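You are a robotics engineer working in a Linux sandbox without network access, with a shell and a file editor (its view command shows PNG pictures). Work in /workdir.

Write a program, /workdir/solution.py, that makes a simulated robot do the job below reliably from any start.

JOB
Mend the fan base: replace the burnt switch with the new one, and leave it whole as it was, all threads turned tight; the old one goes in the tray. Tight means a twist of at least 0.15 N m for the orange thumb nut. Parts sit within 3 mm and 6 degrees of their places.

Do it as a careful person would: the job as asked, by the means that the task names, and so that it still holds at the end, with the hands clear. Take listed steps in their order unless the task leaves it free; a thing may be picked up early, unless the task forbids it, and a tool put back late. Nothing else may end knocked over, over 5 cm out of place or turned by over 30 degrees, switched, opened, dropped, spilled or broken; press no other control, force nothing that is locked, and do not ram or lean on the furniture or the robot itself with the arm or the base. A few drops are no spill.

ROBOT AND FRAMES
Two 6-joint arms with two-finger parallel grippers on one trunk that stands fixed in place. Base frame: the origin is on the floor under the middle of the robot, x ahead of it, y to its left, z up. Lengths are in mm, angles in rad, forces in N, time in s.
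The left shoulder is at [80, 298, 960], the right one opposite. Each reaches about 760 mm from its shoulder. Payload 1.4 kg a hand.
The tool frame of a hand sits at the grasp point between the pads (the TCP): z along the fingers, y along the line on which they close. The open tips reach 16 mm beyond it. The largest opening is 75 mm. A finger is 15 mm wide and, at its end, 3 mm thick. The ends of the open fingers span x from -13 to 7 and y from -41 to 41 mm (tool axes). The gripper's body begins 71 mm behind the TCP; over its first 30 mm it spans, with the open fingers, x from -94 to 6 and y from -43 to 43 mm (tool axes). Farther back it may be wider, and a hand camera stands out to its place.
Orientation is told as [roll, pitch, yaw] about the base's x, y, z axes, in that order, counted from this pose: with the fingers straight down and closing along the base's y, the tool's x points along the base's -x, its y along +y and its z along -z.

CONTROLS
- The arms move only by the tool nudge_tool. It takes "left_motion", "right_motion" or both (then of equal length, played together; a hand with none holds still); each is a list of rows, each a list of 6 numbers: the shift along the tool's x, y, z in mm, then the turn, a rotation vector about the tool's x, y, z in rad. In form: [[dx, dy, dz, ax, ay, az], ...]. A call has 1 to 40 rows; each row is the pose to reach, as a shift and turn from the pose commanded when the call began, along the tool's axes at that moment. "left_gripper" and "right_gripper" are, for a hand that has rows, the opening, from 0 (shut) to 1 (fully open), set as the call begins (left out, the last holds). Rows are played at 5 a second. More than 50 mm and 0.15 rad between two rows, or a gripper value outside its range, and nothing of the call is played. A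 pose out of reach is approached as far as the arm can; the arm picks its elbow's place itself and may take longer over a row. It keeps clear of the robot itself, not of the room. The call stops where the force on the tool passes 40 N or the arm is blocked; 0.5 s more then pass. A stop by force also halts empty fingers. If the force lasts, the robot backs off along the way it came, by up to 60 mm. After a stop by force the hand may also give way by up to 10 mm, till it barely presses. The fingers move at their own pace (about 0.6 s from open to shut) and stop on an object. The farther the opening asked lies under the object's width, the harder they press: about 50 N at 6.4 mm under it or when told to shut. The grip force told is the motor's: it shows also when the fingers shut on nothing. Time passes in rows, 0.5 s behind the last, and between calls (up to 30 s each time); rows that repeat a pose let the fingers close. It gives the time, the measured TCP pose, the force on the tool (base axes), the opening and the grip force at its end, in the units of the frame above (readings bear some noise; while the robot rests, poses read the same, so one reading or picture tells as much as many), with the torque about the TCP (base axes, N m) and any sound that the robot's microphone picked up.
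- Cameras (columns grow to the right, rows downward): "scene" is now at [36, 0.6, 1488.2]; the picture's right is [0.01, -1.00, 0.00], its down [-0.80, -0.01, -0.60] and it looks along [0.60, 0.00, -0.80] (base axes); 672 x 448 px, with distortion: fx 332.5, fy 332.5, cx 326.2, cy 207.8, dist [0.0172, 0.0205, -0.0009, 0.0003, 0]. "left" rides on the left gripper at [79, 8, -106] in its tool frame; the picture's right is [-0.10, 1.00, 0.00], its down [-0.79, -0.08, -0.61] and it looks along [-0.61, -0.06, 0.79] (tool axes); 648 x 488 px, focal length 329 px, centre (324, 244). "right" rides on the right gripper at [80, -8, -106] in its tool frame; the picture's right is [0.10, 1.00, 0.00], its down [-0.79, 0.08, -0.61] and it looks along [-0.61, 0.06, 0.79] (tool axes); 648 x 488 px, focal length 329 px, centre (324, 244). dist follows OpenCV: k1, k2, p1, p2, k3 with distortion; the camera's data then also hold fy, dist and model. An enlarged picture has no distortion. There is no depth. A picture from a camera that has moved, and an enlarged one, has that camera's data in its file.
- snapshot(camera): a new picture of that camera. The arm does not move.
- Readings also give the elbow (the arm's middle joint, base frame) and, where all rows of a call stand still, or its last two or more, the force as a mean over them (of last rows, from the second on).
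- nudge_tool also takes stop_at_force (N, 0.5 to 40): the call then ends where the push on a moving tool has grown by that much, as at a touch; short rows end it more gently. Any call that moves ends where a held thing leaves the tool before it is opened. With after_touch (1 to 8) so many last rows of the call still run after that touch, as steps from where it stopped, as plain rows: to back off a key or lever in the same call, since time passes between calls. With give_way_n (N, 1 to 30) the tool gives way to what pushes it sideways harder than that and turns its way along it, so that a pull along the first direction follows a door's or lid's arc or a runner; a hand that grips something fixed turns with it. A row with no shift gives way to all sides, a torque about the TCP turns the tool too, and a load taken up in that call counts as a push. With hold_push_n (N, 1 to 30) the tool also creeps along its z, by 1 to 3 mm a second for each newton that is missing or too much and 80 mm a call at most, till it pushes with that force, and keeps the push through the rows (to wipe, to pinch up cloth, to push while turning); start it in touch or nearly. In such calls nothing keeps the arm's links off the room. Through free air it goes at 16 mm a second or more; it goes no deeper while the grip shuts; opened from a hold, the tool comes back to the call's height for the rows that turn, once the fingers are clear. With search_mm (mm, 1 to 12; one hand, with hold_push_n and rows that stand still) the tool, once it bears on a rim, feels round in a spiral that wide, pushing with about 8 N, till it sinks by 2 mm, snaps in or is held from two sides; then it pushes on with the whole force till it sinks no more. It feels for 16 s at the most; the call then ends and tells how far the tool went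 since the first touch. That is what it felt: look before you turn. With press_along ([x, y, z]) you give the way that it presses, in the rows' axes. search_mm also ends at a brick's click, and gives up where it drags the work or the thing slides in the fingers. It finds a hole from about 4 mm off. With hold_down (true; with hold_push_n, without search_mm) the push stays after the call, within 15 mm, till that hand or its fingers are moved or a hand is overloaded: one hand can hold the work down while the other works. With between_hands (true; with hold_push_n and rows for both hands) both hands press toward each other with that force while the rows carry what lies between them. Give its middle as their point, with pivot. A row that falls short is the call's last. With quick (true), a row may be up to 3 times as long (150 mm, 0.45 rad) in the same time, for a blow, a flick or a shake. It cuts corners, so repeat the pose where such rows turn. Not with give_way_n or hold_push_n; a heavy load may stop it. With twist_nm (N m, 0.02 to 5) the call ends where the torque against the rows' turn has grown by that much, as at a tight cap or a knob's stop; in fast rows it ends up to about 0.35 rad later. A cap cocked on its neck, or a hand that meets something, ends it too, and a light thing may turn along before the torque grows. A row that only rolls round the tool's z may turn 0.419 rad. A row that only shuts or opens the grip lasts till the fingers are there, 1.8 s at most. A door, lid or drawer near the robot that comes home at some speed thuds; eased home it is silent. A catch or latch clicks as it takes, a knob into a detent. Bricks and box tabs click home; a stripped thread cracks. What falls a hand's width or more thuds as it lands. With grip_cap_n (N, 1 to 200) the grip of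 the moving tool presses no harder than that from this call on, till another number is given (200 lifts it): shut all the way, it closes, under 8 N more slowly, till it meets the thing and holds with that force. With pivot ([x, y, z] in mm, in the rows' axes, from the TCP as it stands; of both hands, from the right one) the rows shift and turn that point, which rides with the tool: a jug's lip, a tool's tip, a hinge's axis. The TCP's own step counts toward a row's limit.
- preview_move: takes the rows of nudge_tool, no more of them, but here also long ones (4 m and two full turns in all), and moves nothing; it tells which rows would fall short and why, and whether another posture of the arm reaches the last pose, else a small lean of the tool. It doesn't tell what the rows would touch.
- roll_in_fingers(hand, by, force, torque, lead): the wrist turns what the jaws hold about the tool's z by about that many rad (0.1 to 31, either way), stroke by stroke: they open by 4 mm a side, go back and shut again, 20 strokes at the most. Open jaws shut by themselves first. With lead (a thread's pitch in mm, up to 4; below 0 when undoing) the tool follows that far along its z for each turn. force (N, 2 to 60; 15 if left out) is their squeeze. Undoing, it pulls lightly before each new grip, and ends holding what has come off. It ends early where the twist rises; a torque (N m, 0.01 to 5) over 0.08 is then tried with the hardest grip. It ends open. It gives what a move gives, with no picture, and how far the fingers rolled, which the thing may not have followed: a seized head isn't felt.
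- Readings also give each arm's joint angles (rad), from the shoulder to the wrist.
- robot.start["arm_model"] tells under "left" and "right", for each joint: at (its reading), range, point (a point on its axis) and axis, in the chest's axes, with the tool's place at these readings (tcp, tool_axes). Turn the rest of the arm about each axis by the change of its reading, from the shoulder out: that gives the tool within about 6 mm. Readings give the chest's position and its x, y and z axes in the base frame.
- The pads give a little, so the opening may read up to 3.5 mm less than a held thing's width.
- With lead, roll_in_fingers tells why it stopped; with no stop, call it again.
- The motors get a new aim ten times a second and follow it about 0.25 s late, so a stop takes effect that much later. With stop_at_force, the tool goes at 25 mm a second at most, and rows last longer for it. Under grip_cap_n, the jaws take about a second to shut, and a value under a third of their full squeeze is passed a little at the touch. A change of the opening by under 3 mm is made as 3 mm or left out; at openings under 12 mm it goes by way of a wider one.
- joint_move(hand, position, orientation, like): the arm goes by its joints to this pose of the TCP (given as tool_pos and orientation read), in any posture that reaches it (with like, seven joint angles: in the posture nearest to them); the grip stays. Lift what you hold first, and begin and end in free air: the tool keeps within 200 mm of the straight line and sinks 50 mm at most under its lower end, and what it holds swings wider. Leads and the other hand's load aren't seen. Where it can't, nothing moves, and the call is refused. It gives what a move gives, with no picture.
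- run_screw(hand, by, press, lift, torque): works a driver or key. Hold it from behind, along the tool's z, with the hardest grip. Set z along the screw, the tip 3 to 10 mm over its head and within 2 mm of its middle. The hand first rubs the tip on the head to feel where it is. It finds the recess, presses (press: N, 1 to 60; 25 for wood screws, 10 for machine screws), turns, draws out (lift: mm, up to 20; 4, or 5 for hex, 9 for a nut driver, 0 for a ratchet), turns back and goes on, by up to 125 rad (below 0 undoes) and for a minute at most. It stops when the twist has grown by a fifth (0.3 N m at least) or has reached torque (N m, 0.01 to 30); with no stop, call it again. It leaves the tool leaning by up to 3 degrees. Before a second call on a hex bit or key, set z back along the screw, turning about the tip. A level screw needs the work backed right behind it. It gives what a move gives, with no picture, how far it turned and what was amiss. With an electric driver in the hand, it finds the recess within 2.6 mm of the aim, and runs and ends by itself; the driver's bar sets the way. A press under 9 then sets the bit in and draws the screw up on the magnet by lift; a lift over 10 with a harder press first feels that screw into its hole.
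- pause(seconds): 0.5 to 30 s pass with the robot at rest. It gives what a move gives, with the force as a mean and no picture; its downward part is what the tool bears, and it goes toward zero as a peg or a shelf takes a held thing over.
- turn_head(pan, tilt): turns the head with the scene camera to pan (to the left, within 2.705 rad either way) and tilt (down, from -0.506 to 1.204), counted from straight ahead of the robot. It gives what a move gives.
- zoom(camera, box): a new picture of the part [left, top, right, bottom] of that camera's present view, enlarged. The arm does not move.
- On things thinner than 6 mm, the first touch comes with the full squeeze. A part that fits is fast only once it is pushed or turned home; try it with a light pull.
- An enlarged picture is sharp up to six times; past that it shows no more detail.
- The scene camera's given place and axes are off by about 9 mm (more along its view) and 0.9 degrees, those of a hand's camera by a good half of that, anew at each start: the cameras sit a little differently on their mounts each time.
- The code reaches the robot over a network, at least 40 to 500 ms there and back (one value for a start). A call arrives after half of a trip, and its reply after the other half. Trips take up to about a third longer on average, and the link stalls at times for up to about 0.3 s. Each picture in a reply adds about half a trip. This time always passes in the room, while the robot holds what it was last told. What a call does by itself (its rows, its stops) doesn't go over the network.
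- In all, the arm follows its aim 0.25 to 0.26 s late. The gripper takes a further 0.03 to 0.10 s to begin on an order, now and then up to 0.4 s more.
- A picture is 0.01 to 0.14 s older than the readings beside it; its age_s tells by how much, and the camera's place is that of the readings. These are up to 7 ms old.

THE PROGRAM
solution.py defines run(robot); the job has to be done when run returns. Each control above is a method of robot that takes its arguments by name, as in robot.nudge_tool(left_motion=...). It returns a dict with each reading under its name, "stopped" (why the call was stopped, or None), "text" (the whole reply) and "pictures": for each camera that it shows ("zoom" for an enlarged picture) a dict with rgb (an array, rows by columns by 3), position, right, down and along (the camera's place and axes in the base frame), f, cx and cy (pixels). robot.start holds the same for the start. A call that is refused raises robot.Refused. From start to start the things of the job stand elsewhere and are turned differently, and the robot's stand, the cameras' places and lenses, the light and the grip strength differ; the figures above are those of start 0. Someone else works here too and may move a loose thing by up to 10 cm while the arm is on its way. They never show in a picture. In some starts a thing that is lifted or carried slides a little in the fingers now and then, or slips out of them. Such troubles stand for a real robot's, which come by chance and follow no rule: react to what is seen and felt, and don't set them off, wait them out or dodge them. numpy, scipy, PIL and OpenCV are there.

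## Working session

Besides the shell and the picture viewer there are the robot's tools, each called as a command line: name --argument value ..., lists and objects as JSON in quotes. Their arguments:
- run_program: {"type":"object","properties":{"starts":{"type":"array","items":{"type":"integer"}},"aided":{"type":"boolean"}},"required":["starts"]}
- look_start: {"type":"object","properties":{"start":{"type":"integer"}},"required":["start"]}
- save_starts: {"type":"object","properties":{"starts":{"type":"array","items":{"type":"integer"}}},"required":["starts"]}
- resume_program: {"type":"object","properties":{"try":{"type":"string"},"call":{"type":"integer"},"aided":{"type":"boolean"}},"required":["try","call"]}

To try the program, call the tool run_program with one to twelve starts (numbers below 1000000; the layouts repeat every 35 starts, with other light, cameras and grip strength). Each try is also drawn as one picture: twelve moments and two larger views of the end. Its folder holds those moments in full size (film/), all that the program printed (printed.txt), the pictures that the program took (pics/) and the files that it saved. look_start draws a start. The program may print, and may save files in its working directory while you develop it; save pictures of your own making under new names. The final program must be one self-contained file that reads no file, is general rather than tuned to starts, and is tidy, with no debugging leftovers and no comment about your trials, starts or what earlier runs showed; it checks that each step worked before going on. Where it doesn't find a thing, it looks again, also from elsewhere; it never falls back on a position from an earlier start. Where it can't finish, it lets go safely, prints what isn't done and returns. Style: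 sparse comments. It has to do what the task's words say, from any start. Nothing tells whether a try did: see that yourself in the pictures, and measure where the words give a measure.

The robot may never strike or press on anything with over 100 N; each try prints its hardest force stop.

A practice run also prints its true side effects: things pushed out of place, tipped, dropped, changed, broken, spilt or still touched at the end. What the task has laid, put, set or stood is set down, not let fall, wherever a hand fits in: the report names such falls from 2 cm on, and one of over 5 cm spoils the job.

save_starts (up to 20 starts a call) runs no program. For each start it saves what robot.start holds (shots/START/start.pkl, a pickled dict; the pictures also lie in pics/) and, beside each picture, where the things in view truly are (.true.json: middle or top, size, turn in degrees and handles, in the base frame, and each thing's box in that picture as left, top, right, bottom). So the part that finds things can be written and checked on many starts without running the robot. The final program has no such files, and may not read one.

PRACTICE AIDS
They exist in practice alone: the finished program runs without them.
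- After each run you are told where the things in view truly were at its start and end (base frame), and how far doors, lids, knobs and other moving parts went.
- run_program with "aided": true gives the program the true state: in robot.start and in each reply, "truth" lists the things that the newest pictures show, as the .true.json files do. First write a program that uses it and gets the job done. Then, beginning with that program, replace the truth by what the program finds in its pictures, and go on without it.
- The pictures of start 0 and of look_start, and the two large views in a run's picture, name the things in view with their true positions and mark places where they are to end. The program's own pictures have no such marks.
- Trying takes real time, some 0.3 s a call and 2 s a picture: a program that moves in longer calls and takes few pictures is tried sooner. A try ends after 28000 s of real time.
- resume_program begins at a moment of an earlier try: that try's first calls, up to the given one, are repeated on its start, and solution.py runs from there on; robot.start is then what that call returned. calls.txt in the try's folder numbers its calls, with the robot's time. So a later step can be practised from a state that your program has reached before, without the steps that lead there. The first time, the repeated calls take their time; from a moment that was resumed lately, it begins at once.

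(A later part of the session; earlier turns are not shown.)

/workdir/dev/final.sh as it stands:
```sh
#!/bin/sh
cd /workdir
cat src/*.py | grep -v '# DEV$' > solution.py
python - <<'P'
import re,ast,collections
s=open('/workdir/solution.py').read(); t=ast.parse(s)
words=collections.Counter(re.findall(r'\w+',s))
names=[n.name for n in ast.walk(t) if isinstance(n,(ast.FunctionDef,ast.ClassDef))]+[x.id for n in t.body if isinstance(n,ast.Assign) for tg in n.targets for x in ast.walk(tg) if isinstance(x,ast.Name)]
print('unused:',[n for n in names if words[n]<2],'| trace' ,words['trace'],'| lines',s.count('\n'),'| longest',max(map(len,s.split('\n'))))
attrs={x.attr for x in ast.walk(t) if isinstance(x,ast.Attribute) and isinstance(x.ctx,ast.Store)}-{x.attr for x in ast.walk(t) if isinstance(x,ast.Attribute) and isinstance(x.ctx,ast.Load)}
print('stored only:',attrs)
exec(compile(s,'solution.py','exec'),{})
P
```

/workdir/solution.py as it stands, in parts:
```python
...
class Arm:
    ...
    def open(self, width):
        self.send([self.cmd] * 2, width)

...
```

```bash
cd /workdir && sh dev/final.sh && wc -l solution.py && python -c "import ast;ast.parse(open('solution.py').read())" && diff /tmp/solution_final_049.py solution.py | head -300
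```

```text
unused: ['run'] | trace 0 | lines 2548 | longest 146
stored only: set()
2548 solution.py
108,109c108,109
< def raised(T, h):
<     return shift(z=h) @ T
---
> def raised(T, h, way=UP):
>     return shift(*h * way) @ T
914,916c914,923
< def make_switch(name, shape, colour):
<     holds = [((0, 0, 9.5), Y_AXIS, 16, 12.5), ((6.1, 0, 8), X_AXIS, 34, 12.5), ((0, 0, 4.6), UP, 23.3, 12.5)]
<     return Part(name, shape, colour, [-UP, Y_AXIS, -Y_AXIS, UP, -X_AXIS], holds, 40, 45, [7.1], 33, step=5 * DEG)
---
> class Switch(Part):
>     def __init__(self, name, body, top, button):
>         holds = [((0, 0, 9.5), Y_AXIS, 16, 12.5), ((6.1, 0, 8), X_AXIS, 34, 12.5), ((0, 0, 4.6), UP, 23.3, 12.5)]
>         downs = [-UP, Y_AXIS, -Y_AXIS, UP, -X_AXIS]
>         super().__init__(name, switch_shape(body, top, button), body, downs, holds, 40, 45, [7.1], 33, step=5 * DEG)
> 
>     def right_way(self, view, T, blockers):
>         """Its pose in the camera's frame, rolled if the colours call for it: the body's outline is alike from four sides."""
>         rolls = [T @ shift(z=8) @ pose(rx(k * np.pi / 2)) @ shift(z=-8) for k in range(1 if self.colour == 'dark' else 4)]
>         return rolls[np.argmax([likeness(view, self.shape, W, blockers) - 0.2 * (k > 0) for k, W in enumerate(rolls)])]
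949a957
> FIRST_DOUBT = np.diag(np.square([.02, .02, .02, .04, .04, .04, 8, 8, 11]))
963,964c971
<         self.doubt = np.diag(np.square([.02, .02, .02, .04, .04, .04, 8, 8, 11]))
<         self.fixed_at = None
---
>         self.doubt, self.fixed_at = FIRST_DOUBT, None
1016a1024,1025
>         aims = [eased(self.hand, P) for P in commands]
>         commands = [P for A, B in zip([self.cmd] + aims, aims) for P in between(A, B, 48, 0.149)]
1018c1027
<             part = [eased(self.hand, P) for P in commands[i:i + 40]]
---
>             part = commands[i:i + 40]
1061c1070
<     def settle(self, T, near=0.7, top=9.):
---
>     def settle(self, T, near=0.7, top=9., way=UP):
1065c1074,1075
<                 self.follow([raised(T, height)], rest=int(k == 0))
---
>                 over = raised(T, height, way)
>                 self.follow([over], rest=int(k == 0))
1070c1080
<                     self.follow([raised(T, height)])
---
>                     self.follow([over])
1077c1087
<                 self.steer(raised(T, height), 0.7 * np.array([1, 1, k > 0 and (height > 0 or miss[2] < 0)] + [askew] * 3))
---
>                 self.steer(over, 0.7 * np.array([1, 1, k > 0 and (height > 0 or miss[2] < 0)] + [askew] * 3))
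1150c1160
<         self.doubt[6:, 6:] += np.outer(by, by)
---
>         self.doubt = self.doubt + np.pad(np.outer(by, by), (6, 0))
1239a1250,1259
>     def settle(self, poses, underside):
>         """Lets a flat thing sink and tip onto what is under it, from each of many poses."""
>         axes = np.r_[np.zeros((1, 3)), grid_moves(turns=np.arange(12) * 30 * DEG)[:, :3, 0]]
>         for angle in (12, 12, 6, 6, 3, 2):
>             tipped = poses[:, None] @ twists(np.c_[0 * axes, angle * DEG * axes])
>             gaps = self.gaps(tipped.reshape(-1, 4, 4), underside, 4).reshape(len(poses), -1)
>             poses = tipped[np.arange(len(poses)), gaps.argmax(1)]
>         poses[:, 2, 3] -= gaps.max(1)
>         return poses
> 
1256,1257c1276
<         self.burnt = make_switch('burnt switch', switch_shape('dark', 'dark', 'dark'), 'dark')
<         self.new = make_switch('new switch', switch_shape('blue', 'grey', 'red'), 'blue')
---
>         self.burnt, self.new = Switch('burnt switch', 'dark', 'dark', 'dark'), Switch('new switch', 'blue', 'grey', 'red')
1392c1411
<         """Finds a thing that stands upright near one of the poses, by its rim."""
---
>         """Where a thing stands upright near one of the poses, going by its rim; None if it does not."""
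1403,1405c1422
<         if best[1] is not None:
<             thing.pose = raised(best[1], tries[0, 2, 3] - best[1][2, 3])
<         return best[1] is not None
---
>         return None if best[1] is None else raised(best[1], tries[0, 2, 3] - best[1][2, 3])
1407,1408c1424,1425
<     def find_moved(self, view, thing):
<         """Finds a large thing on the table round the place where it was."""
---
>     def moved_to(self, view, thing):
>         """The same for a large thing round the place where it was."""
1413c1430,1431
<         return len(tries) > 0 and self.search_table(view, thing, tries, round(max(1.5, 2.5 * view.f / gap(view.cam, thing.pose)[0]), 1))
---
>         blur = round(max(1.5, 2.5 * view.f / gap(view.cam, thing.pose)[0]), 1)
>         return self.search_table(view, thing, tries, blur) if len(tries) else None
1419c1437,1439
<             if np.linalg.norm(at[:2]) < 900 and self.search_table(view, self.tray, tries, 1.5):
---
>             T = self.search_table(view, self.tray, tries, 1.5) if np.linalg.norm(at[:2]) < 900 else None
>             if T is not None:
>                 self.tray.pose = T
1425,1426c1445,1446
<         if not self.search_table(view, self.leaflet, tries, 1.5):
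<             self.leaflet.pose = None
---
>         self.leaflet.pose = self.search_table(view, self.leaflet, tries, 1.5)
>         if self.leaflet.pose is None:
1505a1526,1539
>     def leaning_fits(self, view, part, at, blockers):
>         """The likenesses and fits of the likeliest poses in which a large part rests on other things near a point."""
>         around = shift(*at) @ grid_moves(span(70, 10), span(70, 10), turns=np.arange(18) * 10 * DEG)
>         underside = part.skin[part.skin[:, 2] < part.skin[:, 2].min() + 0.5]
>         tries = inv(view.cam) @ self.terrain([part]).settle(around, underside)
>         scores = score_poses(view, part.shape.rim, tries, round(3.5 * view.f / tries[0, 2, 3], 1))
>         found = []
>         for _ in range(4):
>             T = tries[scores.argmax()]
>             fit = track(view, part.shape, T, np.diag(np.square([5, 5, 4, .05, .05, .06])), blockers)
>             found.append((likeness(view, part.shape, fit.T, blockers), fit))
>             scores[np.linalg.norm((tries - T)[:, :3] @ [60, 0, 0, 1], axis=1) < 15] = 0
>         return found
> 
1512c1546,1547
<         like, fit = part.best_fit(view, [at, low] if beside else [at], others)
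---
>         rivals = [] if part.small else self.leaning_fits(view, part, at, others)
>         like, fit = part.best_fit(view, [at, low] if beside else [at], others, rivals)
1517c1552
<         sure = whole and fit.count > (20 if part.small else 60) and fit.share > (0.5 if part in self.nuts or not part.small else 0.4)
---
>         sure = whole and fit.count > (20 if part.small else 60) and fit.share > (0.5 if part in self.nuts or part is self.cover else 0.4)
1940c1975
<         level = self.room.lying(part, T)
---
>         level = self.room.lying(part, T, (10 if part.small else 3) * DEG)
1947,1950c1982,1984
<         if not part.small and room.find_moved(view, part):
<             self.found(part, part.pose, doubt)
<             return True
<         for at in room.hints(view, part)[:3] if part.small or not view.hand else []:
---
>         hints = room.hints(view, part)[:3] if part.small or not view.hand else []
>         moved = None if part.small else room.moved_to(view, part)
>         for at in hints if moved is None else [apply(moved, part.shape.middle)] + hints:
2003,2004c2037,2039
<         others = room.obstacles(view, part)
<         T = arm.sight(view, part.shape, part.pose, placed(others, view.cam), loose, lambda fit: part.matches(view, fit, others))
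---
>         others, least = room.obstacles(view, part), 0.48 if part is room.cover else 0
>         T = arm.sight(view, part.shape, part.pose, placed(others, view.cam), loose,
>                       lambda fit: fit.share > least and part.matches(view, fit, others))
2027c2062,2063
<         if not room.find_moved(view, tray):
---
>         moved = room.moved_to(view, tray)
>         if moved is None:
2029a2066,2067
>         else:
>             tray.pose = moved
2056c2094
<         oriented = self.orient(part.arm)
---
>         oriented, before = self.orient(part.arm), part.in_hand
2058c2096
<         if part.slid:
---
>         if part.slid or gap(before, part.in_hand)[1] > 60 * DEG:
2106,2107c2144,2145
<         over = self.headroom(part, planned @ grip)
<         self.travel(arm, raised(planned @ grip, over + 22), opening)
---
>         over, way = self.headroom(part, planned @ grip), UP if part.small else planned[:3, 2]
>         self.travel(arm, raised(planned @ grip, over + 22, way), opening)
2117c2155
<             arm.settle(raised(arm.aim, height), 1.2 if height else 0.7, 9 if height else over)
---
>             arm.settle(raised(arm.aim, height, way), 1.2 if height else 0.7, 9 if height else over, way)
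2178,2179c2216,2219
<     def recover(self):
<         """Gets the hand that is out into free air; notes if it has lost what it held, and lets go of what is fast."""
---
>     def recover(self, afresh):
>         """Gets the hand that is out into free air; notes if it has lost what it held, and lets go of what is fast.
> 
>         afresh: an empty hand has to see anew how it stands to the base."""
2194a2235,2236
>                     if afresh:
>                         arm.doubt, arm.fixed_at = FIRST_DOUBT, None
2224c2266
<                 self.recover()
---
>                 self.recover(afresh=len(troubles) % 2 == 0)
```

```bash
cd /workdir && cp solution.py /tmp/solution_final_052.py && sed -n 2040,2070p solution.py && grep -n "right_way" solution.py
```

```text
        if T is None:
            part.lost = not self.look_for(arm, part)
        else:
            T = view.cam @ part.right_way(view, inv(view.cam) @ T, others)
            level = room.lying(part, T, 4 * DEG, 3)
            part.pose, part.doubt, part.lost = T if level is None else level, 4, False
            room.note_seat(part)
        return not part.lost

    def confirm(self, arm, part, within):
        """Sees where a part has been left, from elsewhere if need be."""
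        if not self.locate(arm, part, within):
            self.search(part)

    def locate_tray(self, arm):
        """Sees just where the tray stands, and gives how it has moved."""
        room, tray, before = self.room, self.room.tray, self.room.tray.pose
        view = arm.picture()
        T = arm.sight(view, tray.shape, tray.pose, room.blockers(tray), loose_at(tray, [5, 5, 1, .004, .004, .04]))
        if T is not None:
            tray.pose = raised(levelled(T), room.table - T[2, 3])
            return tray.pose @ inv(before)
        moved = room.moved_to(view, tray)
        if moved is None:
            self.rest(arm)
            room.find_tray(room.face(tray.middle))
        else:
            tray.pose = moved
        raise Trouble('the tray is not where it was')

    def measure(self, part):
907:    def right_way(self, view, T, blockers):
920:    def right_way(self, view, T, blockers):
933:    def right_way(self, view, T, blockers):
1555:        T = view.cam @ part.right_way(view, fit.T, others)
2043:            T = view.cam @ part.right_way(view, inv(view.cam) @ T, others)
2089:            part.in_hand = arm.mount @ part.right_way(view, fit.T, others)
```

run_program --starts '[248,214,215,216,217,218,219,220,221,222,223,224]' --aided false

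```text
start 248: the program ran to its end; ended at 1838 s after 970 calls; force stops 0; side effects: none; picture: runs/052_start248/film.png
truly, at the start (base frame, mm): black base cover middle [480.0, 200.0, 838.0], turned -90.0 degrees; new switch middle [398.0, 57.0, 752.0], turned 0.0 degrees; orange thumb nut middle [424.0, 268.0, 828.0], turned -90.0 degrees; orange thumb nut middle [536.0, 132.0, 828.0], turned -90.0 degrees; scrap top [510.0, -36.0, 744.0], turned 153.0 degrees; switch block middle [370.0, -40.0, 745.0], turned -90.0 degrees; tray middle [510.0, -36.0, 754.0], turned 153.0 degrees
truly, at the end (base frame, mm): black base cover middle [480.0, 199.0, 838.0], turned -90.0 degrees; orange thumb nut middle [424.0, 268.0, 828.0], turned -147.0 degrees; orange thumb nut middle [536.0, 132.0, 828.0], turned -41.0 degrees; burnt switch middle [511.0, -38.0, 755.0], turned -27.0 degrees; scrap top [510.0, -36.0, 744.0], turned 153.0 degrees; bulb housing middle [460.0, -648.0, 781.0], turned -65.0 degrees; bulb housing middle [460.0, -730.0, 781.0], turned -105.0 degrees; housing board middle [460.0, -730.0, 751.0], turned -90.0 degrees; bulb housing middle [460.0, -812.0, 781.0], turned -50.0 degrees
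The switch is replaced and the base is whole again.

start 214: the program ran to its end; ended at 1831 s after 1038 calls; force stops 0; side effects: none; picture: runs/052_start214/film.png
truly, at the start (base frame, mm): black base cover middle [380.0, 150.0, 838.0], turned -90.0 degrees; new switch middle [375.0, -29.0, 748.0], turned 51.0 degrees; orange thumb nut middle [324.0, 218.0, 828.0], turned -90.0 degrees; orange thumb nut middle [436.0, 82.0, 828.0], turned -90.0 degrees; scrap top [470.0, -150.0, 744.0], turned -90.0 degrees; tray middle [470.0, -150.0, 754.0], turned -90.0 degrees; switch block middle [270.0, -90.0, 745.0], turned -90.0 degrees; leaflet middle [617.0, 256.0, 873.0], turned -81.0 degrees
truly, at the end (base frame, mm): black base cover middle [381.0, 149.0, 838.0], turned -90.0 degrees; orange thumb nut middle [324.0, 218.0, 828.0], turned -56.0 degrees; orange thumb nut middle [436.0, 82.0, 828.0], turned -61.0 degrees; burnt switch middle [470.0, -152.0, 755.0], turned -45.0 degrees; scrap top [470.0, -150.0, 744.0], turned -90.0 degrees; bulb housing middle [360.0, -698.0, 781.0], turned -65.0 degrees; bulb housing middle [360.0, -780.0, 781.0], turned -105.0 degrees; housing board middle [360.0, -780.0, 751.0], turned -90.0 degrees
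The switch is replaced and the base is whole again.

start 215: the program ran to its end; ended at 2952 s after 1725 calls; force stops 0; side effects: none; picture: runs/052_start215/film.png
truly, at the start (base frame, mm): black base cover middle [410.0, -127.0, 838.0], turned -135.0 degrees; new switch middle [193.0, -272.0, 748.0], turned -147.0 degrees; orange thumb nut middle [419.0, -40.0, 828.0], turned -135.0 degrees; orange thumb nut middle [402.0, -215.0, 828.0], turned -135.0 degrees; scrap top [258.0, -323.0, 744.0], turned -128.0 degrees; tray middle [258.0, -323.0, 754.0], turned -128.0 degrees; switch block middle [163.0, -219.0, 745.0], turned -135.0 degrees; leaflet middle [589.0, -303.0, 873.0], turned -128.0 degrees
truly, at the end (base frame, mm): black base cover middle [410.0, -128.0, 838.0], turned -135.0 degrees; new switch middle [403.0, -134.0, 784.0], turned -135.0 degrees; orange thumb nut middle [419.0, -40.0, 828.0], turned -122.0 degrees; orange thumb nut middle [402.0, -215.0, 828.0], turned -67.0 degrees; burnt switch middle [260.0, -322.0, 755.0], turned -114.0 degrees; scrap top [258.0, -323.0, 744.0], turned -128.0 degrees; tray middle [258.0, -323.0, 754.0], turned -128.0 degrees; switch block middle [163.0, -219.0, 745.0], turned -135.0 degrees; leaflet middle [606.0, -305.0, 873.0], turned -125.0 degrees
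The switch is replaced and the base is whole again.

start 216: the program ran to its end; ended at 1993 s after 1067 calls; force stops 1, the hardest at 63 N; side effects: none; picture: runs/052_start216/film.png
truly, at the start (base frame, mm): black base cover middle [530.0, 150.0, 838.0], turned -90.0 degrees; new switch middle [444.0, 3.0, 753.0], turned 110.0 degrees; orange thumb nut middle [474.0, 218.0, 828.0], turned -90.0 degrees; orange thumb nut middle [586.0, 82.0, 828.0], turned -90.0 degrees; scrap top [559.0, -83.0, 744.0], turned -94.0 degrees; switch block middle [420.0, -90.0, 745.0], turned -90.0 degrees; tray middle [559.0, -83.0, 754.0], turned -94.0 degrees
truly, at the end (base frame, mm): black base cover middle [530.0, 150.0, 838.0], turned -90.0 degrees; orange thumb nut middle [474.0, 218.0, 828.0], turned -49.0 degrees; orange thumb nut middle [586.0, 82.0, 828.0], turned 178.0 degrees; burnt switch middle [559.0, -86.0, 755.0], turned -34.0 degrees; scrap top [561.0, -84.0, 744.0], turned -94.0 degrees; bulb housing middle [510.0, -698.0, 781.0], turned -65.0 degrees; bulb housing middle [510.0, -780.0, 781.0], turned -105.0 degrees
The switch is replaced and the base is whole again.

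start 217: the program ran to its end; ended at 1571 s after 841 calls; force stops 0; side effects: none; picture: runs/052_start217/film.png
truly, at the start (base frame, mm): black base cover middle [480.0, 150.0, 838.0], turned -90.0 degrees; orange thumb nut middle [424.0, 218.0, 828.0], turned -90.0 degrees; orange thumb nut middle [536.0, 82.0, 828.0], turned -90.0 degrees; scrap top [477.0, -85.0, 744.0], turned -106.0 degrees; switch block middle [370.0, -90.0, 745.0], turned -90.0 degrees; tray middle [477.0, -85.0, 754.0], turned -106.0 degrees
truly, at the end (base frame, mm): black base cover middle [480.0, 149.0, 838.0], turned -90.0 degrees; orange thumb nut middle [424.0, 218.0, 828.0], turned -37.0 degrees; orange thumb nut middle [536.0, 82.0, 828.0], turned 44.0 degrees; burnt switch middle [473.0, -87.0, 755.0], turned -17.0 degrees; scrap top [477.0, -85.0, 744.0], turned -106.0 degrees; bulb housing middle [460.0, -698.0, 781.0], turned -65.0 degrees; bulb housing middle [460.0, -780.0, 781.0], turned -105.0 degrees; housing board middle [460.0, -780.0, 751.0], turned -90.0 degrees
The switch is replaced and the base is whole again.

start 218: the program ran to its end; ended at 1604 s after 924 calls; force stops 0; side effects: none; picture: runs/052_start218/film.png
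truly, at the start (base frame, mm): black base cover middle [530.0, 150.0, 838.0], turned -90.0 degrees; new switch middle [336.0, 164.0, 748.0], turned 180.0 degrees; orange thumb nut middle [474.0, 218.0, 828.0], turned -90.0 degrees; orange thumb nut middle [586.0, 82.0, 828.0], turned -90.0 degrees; scrap top [606.0, -67.0, 744.0], turned -54.0 degrees; switch block middle [420.0, -90.0, 745.0], turned -90.0 degrees; tray middle [606.0, -67.0, 754.0], turned -54.0 degrees
truly, at the end (base frame, mm): black base cover middle [531.0, 149.0, 838.0], turned -90.0 degrees; orange thumb nut middle [474.0, 218.0, 828.0], turned -13.0 degrees; orange thumb nut middle [586.0, 82.0, 828.0], turned -125.0 degrees; burnt switch middle [609.0, -69.0, 755.0], turned -24.0 degrees; scrap top [607.0, -68.0, 744.0], turned -54.0 degrees; bulb housing middle [510.0, -698.0, 781.0], turned -65.0 degrees; bulb housing middle [510.0, -780.0, 781.0], turned -105.0 degrees
The switch is replaced and the base is whole again.

start 219: the program ran to its end; ended at 1719 s after 839 calls; force stops 0; side effects: none; picture: runs/052_start219/film.png
truly, at the start (base frame, mm): black base cover middle [480.0, 200.0, 838.0], turned -90.0 degrees; new switch middle [339.0, 192.0, 748.0], turned 132.0 degrees; orange thumb nut middle [424.0, 268.0, 828.0], turned -90.0 degrees; orange thumb nut middle [536.0, 132.0, 828.0], turned -90.0 degrees; scrap top [570.0, -100.0, 744.0], turned -90.0 degrees; switch block middle [370.0, -40.0, 745.0], turned -90.0 degrees; tray middle [570.0, -100.0, 754.0], turned -90.0 degrees
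truly, at the end (base frame, mm): black base cover middle [480.0, 199.0, 838.0], turned -90.0 degrees; orange thumb nut middle [424.0, 268.0, 828.0], turned -94.0 degrees; orange thumb nut middle [536.0, 132.0, 828.0], turned 167.0 degrees; burnt switch middle [572.0, -102.0, 755.0], turned -45.0 degrees; scrap top [572.0, -101.0, 744.0], turned -90.0 degrees; bulb housing middle [460.0, -648.0, 781.0], turned -65.0 degrees; bulb housing middle [460.0, -730.0, 781.0], turned -105.0 degrees; housing board middle [460.0, -730.0, 751.0], turned -90.0 degrees; bulb housing middle [460.0, -812.0, 781.0], turned -50.0 degrees
The switch is replaced and the base is whole again.

start 220: the program ran to its end; ended at 1972 s after 1059 calls; force stops 0; side effects: none; picture: runs/052_start220/film.png
truly, at the start (base frame, mm): black base cover middle [530.0, 100.0, 838.0], turned -90.0 degrees; new switch middle [340.0, 9.0, 748.0], turned 88.0 degrees; orange thumb nut middle [474.0, 168.0, 828.0], turned -90.0 degrees; orange thumb nut middle [586.0, 32.0, 828.0], turned -90.0 degrees; scrap top [539.0, -139.0, 744.0], turned -134.0 degrees; switch block middle [420.0, -140.0, 745.0], turned -90.0 degrees; tray middle [539.0, -139.0, 754.0], turned -134.0 degrees
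truly, at the end (base frame, mm): black base cover middle [531.0, 100.0, 838.0], turned -90.0 degrees; orange thumb nut middle [474.0, 168.0, 828.0], turned -74.0 degrees; orange thumb nut middle [586.0, 32.0, 828.0], turned -130.0 degrees; burnt switch middle [541.0, -141.0, 755.0], turned -14.0 degrees; scrap top [539.0, -139.0, 744.0], turned -134.0 degrees; bulb housing middle [510.0, -748.0, 781.0], turned -65.0 degrees
The switch is replaced and the base is whole again.

start 221: the program ran to its end; ended at 1693 s after 810 calls; force stops 0; side effects: none; picture: runs/052_start221/film.png
truly, at the start (base frame, mm): black base cover middle [445.0, -163.0, 838.0], turned -135.0 degrees; new switch middle [225.0, -146.0, 748.0], turned -124.0 degrees; orange thumb nut middle [454.0, -75.0, 828.0], turned -135.0 degrees; orange thumb nut middle [437.0, -250.0, 828.0], turned -135.0 degrees; scrap top [315.0, -333.0, 744.0], turned -86.0 degrees; tray middle [315.0, -333.0, 754.0], turned -86.0 degrees; switch block middle [198.0, -255.0, 745.0], turned -135.0 degrees; leaflet middle [676.0, -411.0, 873.0], turned -134.0 degrees
truly, at the end (base frame, mm): black base cover middle [446.0, -163.0, 838.0], turned -135.0 degrees; new switch middle [438.0, -170.0, 784.0], turned -135.0 degrees; orange thumb nut middle [454.0, -75.0, 828.0], turned -69.0 degrees; orange thumb nut middle [437.0, -250.0, 828.0], turned -130.0 degrees; burnt switch middle [316.0, -334.0, 755.0], turned 94.0 degrees; scrap top [315.0, -333.0, 744.0], turned -86.0 degrees; tray middle [315.0, -333.0, 754.0], turned -86.0 degrees; switch block middle [198.0, -255.0, 745.0], turned -135.0 degrees
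The switch is replaced and the base is whole again.

start 222: the program ran to its end; ended at 1696 s after 864 calls; force stops 0; side effects: none; picture: runs/052_start222/film.png
truly, at the start (base frame, mm): black base cover middle [480.0, 200.0, 838.0], turned -90.0 degrees; new switch middle [459.0, -181.0, 748.0], turned 168.0 degrees; orange thumb nut middle [424.0, 268.0, 828.0], turned -90.0 degrees; orange thumb nut middle [536.0, 132.0, 828.0], turned -90.0 degrees; scrap top [519.0, -33.0, 744.0], turned 18.0 degrees; switch block middle [370.0, -40.0, 745.0], turned -90.0 degrees; tray middle [519.0, -33.0, 754.0], turned 18.0 degrees
truly, at the end (base frame, mm): black base cover middle [481.0, 199.0, 838.0], turned -90.0 degrees; orange thumb nut middle [424.0, 268.0, 828.0], turned -37.0 degrees; orange thumb nut middle [536.0, 132.0, 828.0], turned -71.0 degrees; burnt switch middle [517.0, -33.0, 755.0], turned -42.0 degrees; scrap top [519.0, -33.0, 744.0], turned 18.0 degrees; bulb housing middle [460.0, -648.0, 781.0], turned -65.0 degrees; bulb housing middle [460.0, -730.0, 781.0], turned -105.0 degrees; housing board middle [460.0, -730.0, 751.0], turned -90.0 degrees
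The switch is replaced and the base is whole again.

start 223: the program ran to its end; ended at 2086 s after 1051 calls; force stops 0; side effects: none; picture: runs/052_start223/film.png
truly, at the start (base frame, mm): black base cover middle [530.0, 150.0, 838.0], turned -90.0 degrees; new switch middle [371.0, -264.0, 748.0], turned -132.0 degrees; orange thumb nut middle [474.0, 218.0, 828.0], turned -90.0 degrees; orange thumb nut middle [586.0, 82.0, 828.0], turned -90.0 degrees; scrap top [527.0, -108.0, 744.0], turned -74.0 degrees; switch block middle [420.0, -90.0, 745.0], turned -90.0 degrees; tray middle [527.0, -108.0, 754.0], turned -74.0 degrees
truly, at the end (base frame, mm): black base cover middle [531.0, 149.0, 838.0], turned -90.0 degrees; orange thumb nut middle [474.0, 218.0, 828.0], turned 19.0 degrees; orange thumb nut middle [586.0, 82.0, 828.0], turned -93.0 degrees; burnt switch middle [528.0, -109.0, 755.0], turned -44.0 degrees; scrap top [527.0, -108.0, 744.0], turned -74.0 degrees; bulb housing middle [510.0, -698.0, 781.0], turned -65.0 degrees
The switch is replaced and the base is whole again.

start 224: the program ran to its end; ended at 1766 s after 973 calls; force stops 0; side effects: none; picture: runs/052_start224/film.png
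truly, at the start (base frame, mm): black base cover middle [530.0, 150.0, 838.0], turned -90.0 degrees; new switch middle [373.0, 180.0, 748.0], turned 17.0 degrees; orange thumb nut middle [474.0, 218.0, 828.0], turned -90.0 degrees; orange thumb nut middle [586.0, 82.0, 828.0], turned -90.0 degrees; scrap top [611.0, -53.0, 744.0], turned -17.0 degrees; switch block middle [420.0, -90.0, 745.0], turned -90.0 degrees; tray middle [611.0, -53.0, 754.0], turned -17.0 degrees
truly, at the end (base frame, mm): black base cover middle [531.0, 150.0, 838.0], turned -90.0 degrees; orange thumb nut middle [474.0, 218.0, 828.0], turned -111.0 degrees; orange thumb nut middle [586.0, 82.0, 828.0], turned -131.0 degrees; burnt switch middle [619.0, -56.0, 755.0], turned -17.0 degrees; scrap top [616.0, -55.0, 744.0], turned -17.0 degrees; bulb housing middle [510.0, -698.0, 781.0], turned -65.0 degrees; bulb housing middle [510.0, -780.0, 781.0], turned -105.0 degrees
The switch is replaced and the base is whole again.
```

```bash
cd /workdir; cmp solution.py /tmp/solution_final_052.py && echo same; for d in runs/052_start*; do echo "== $d"; cat $d/printed.txt | head -12; done; head -5 runs/052_start216/calls.txt | cut -c1-300; grep -n -i "force\b\|stopped\|thud\|crack" runs/052_start216/calls.txt | cut -c1-220 | head -30
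```

```text
same
== runs/052_start214
The switch is replaced and the base is whole again.
== runs/052_start215
The switch is replaced and the base is whole again.
== runs/052_start216
The switch is replaced and the base is whole again.
== runs/052_start217
The switch is replaced and the base is whole again.
== runs/052_start218
The switch is replaced and the base is whole again.
== runs/052_start219
The switch is replaced and the base is whole again.
== runs/052_start220
The switch is replaced and the base is whole again.
== runs/052_start221
The switch is replaced and the base is whole again.
== runs/052_start222
The switch is replaced and the base is whole again.
== runs/052_start223
The switch is replaced and the base is whole again.
== runs/052_start224
The switch is replaced and the base is whole again.
== runs/052_start248
The switch is replaced and the base is whole again.
1 7.3 s nudge_tool
2 11.7 s nudge_tool
3 12.0 s snapshot
4 13.7 s turn_head
5 13.9 s snapshot
```

View /workdir/runs/052_start216/film.png

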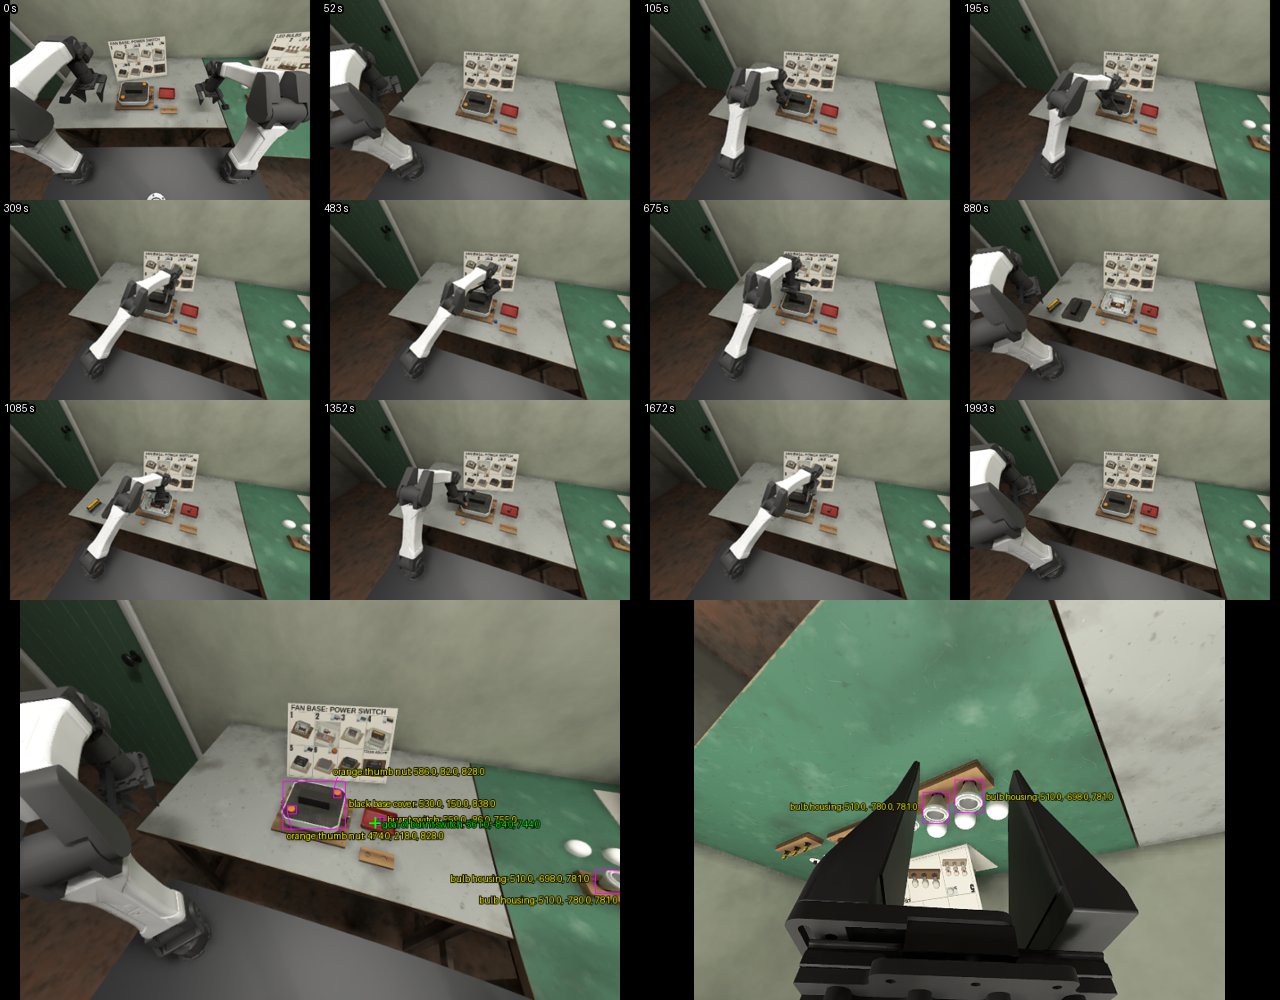

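View /workdir/runs/052_start215/film.png

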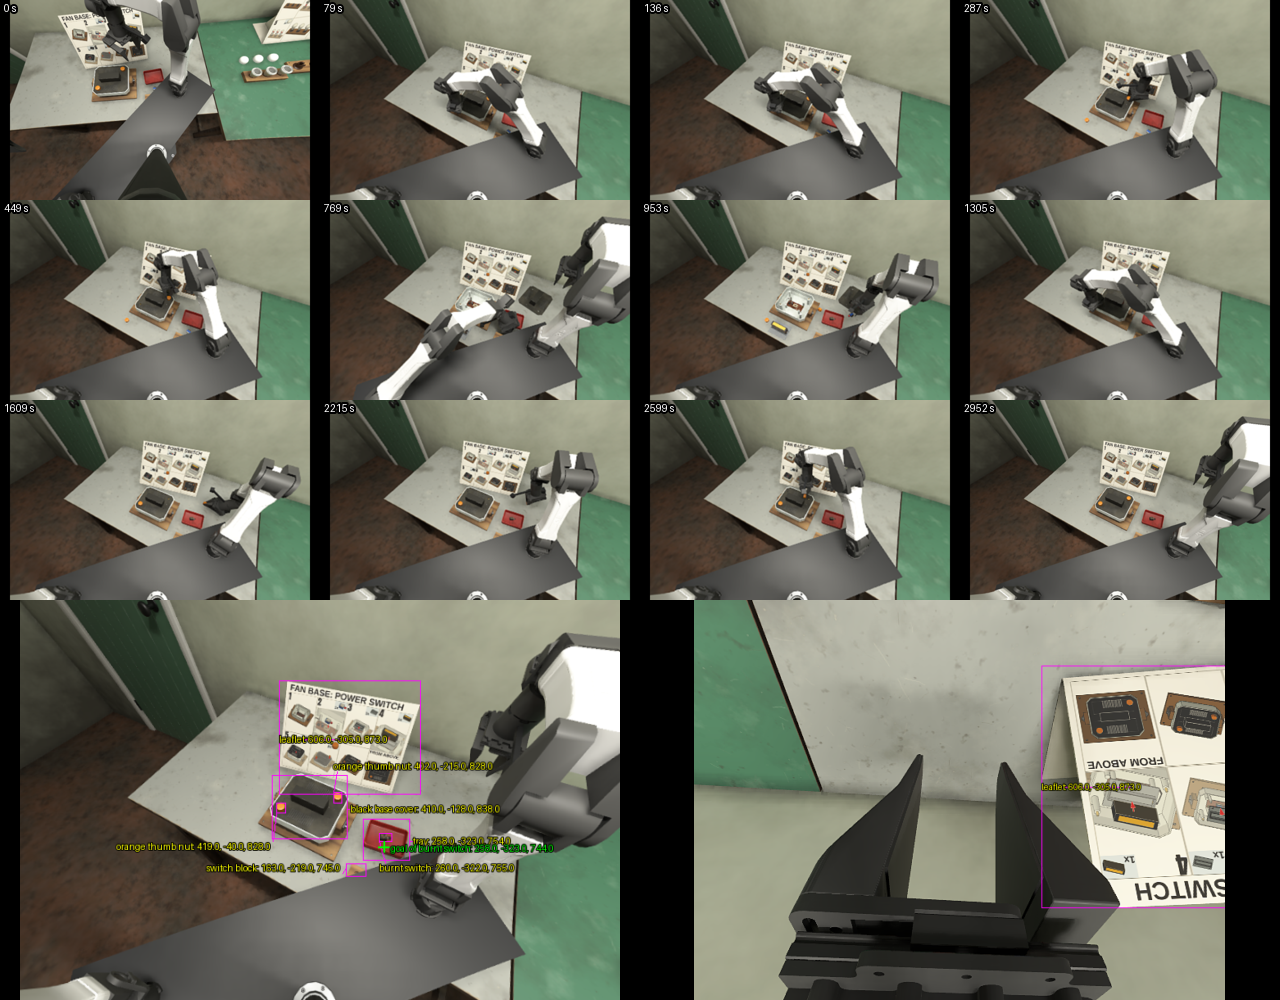

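```bash
cd /workdir; ls runs/052_start215 runs/052_start216; ls runs/052_start215/pics | wc -l; ls runs/052_start215/pics | head -8; cat /tmp/pp.py; awk '{print $4}' runs/052_start216/calls.txt | sort | uniq -c; grep -v "nudge_tool$\|snapshot$\|turn_head$\|zoom$" runs/052_start216/calls.txt | head -60; echo; grep -v "nudge_tool$\|snapshot$\|turn_head$\|zoom$\|preview_move$" runs/052_start215/calls.txt | head -80
```

```text
runs/052_start215:
calls.txt
film
film.png
pics
printed.txt
solution.py

runs/052_start216:
calls.txt
film
film.png
pics
printed.txt
solution.py
686
000_left.json
000_left.png
000_right.json
000_right.png
000_scene.json
000_scene.png
004_scene.json
004_scene.png
import sys,glob,os
run=sys.argv[1]
calls=[int(l.split()[0]) for l in open(f'runs/{run}/calls.txt') if l.split()[-1] in('snapshot','zoom')]
pics=sorted((f for f in glob.glob(f'runs/{run}/pics/*.png') if not os.path.basename(f).startswith('000')),key=lambda f:int(os.path.basename(f).split('_')[0]))
calls=calls[-len(pics):]
print(' '.join(pics[calls.index(int(c))] for c in sys.argv[2:]))
      8 joint_move
    905 nudge_tool
     80 snapshot
      2 turn_head
     72 zoom
734 1264.1 s joint_move
737 1283.0 s joint_move
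785 1352.5 s joint_move
847 1550.5 s joint_move
906 1636.6 s joint_move
1026 1932.2 s joint_move
1031 1939.7 s joint_move
1048 1965.7 s joint_move

169 487.0 s joint_move
515 965.8 s joint_move
525 983.4 s joint_move
545 1018.4 s joint_move
820 1336.5 s joint_move
902 1539.4 s joint_move
994 1675.3 s joint_move
1007 1700.8 s joint_move
1027 1734.1 s joint_move
1040 1761.4 s joint_move
1052 1788.0 s joint_move
1071 1820.5 s joint_move
1203 2014.3 s joint_move
1238 2061.8 s joint_move
1249 2087.5 s joint_move
1262 2115.3 s joint_move
1273 2141.2 s joint_move
1308 2188.5 s joint_move
1373 2303.3 s joint_move
1387 2331.5 s joint_move
1408 2366.1 s joint_move
1428 2399.1 s joint_move
1458 2441.3 s joint_move
1472 2469.9 s joint_move
1495 2517.8 s joint_move
1509 2546.1 s joint_move
1612 2678.7 s joint_move
1640 2718.5 s joint_move
1705 2925.9 s joint_move
```

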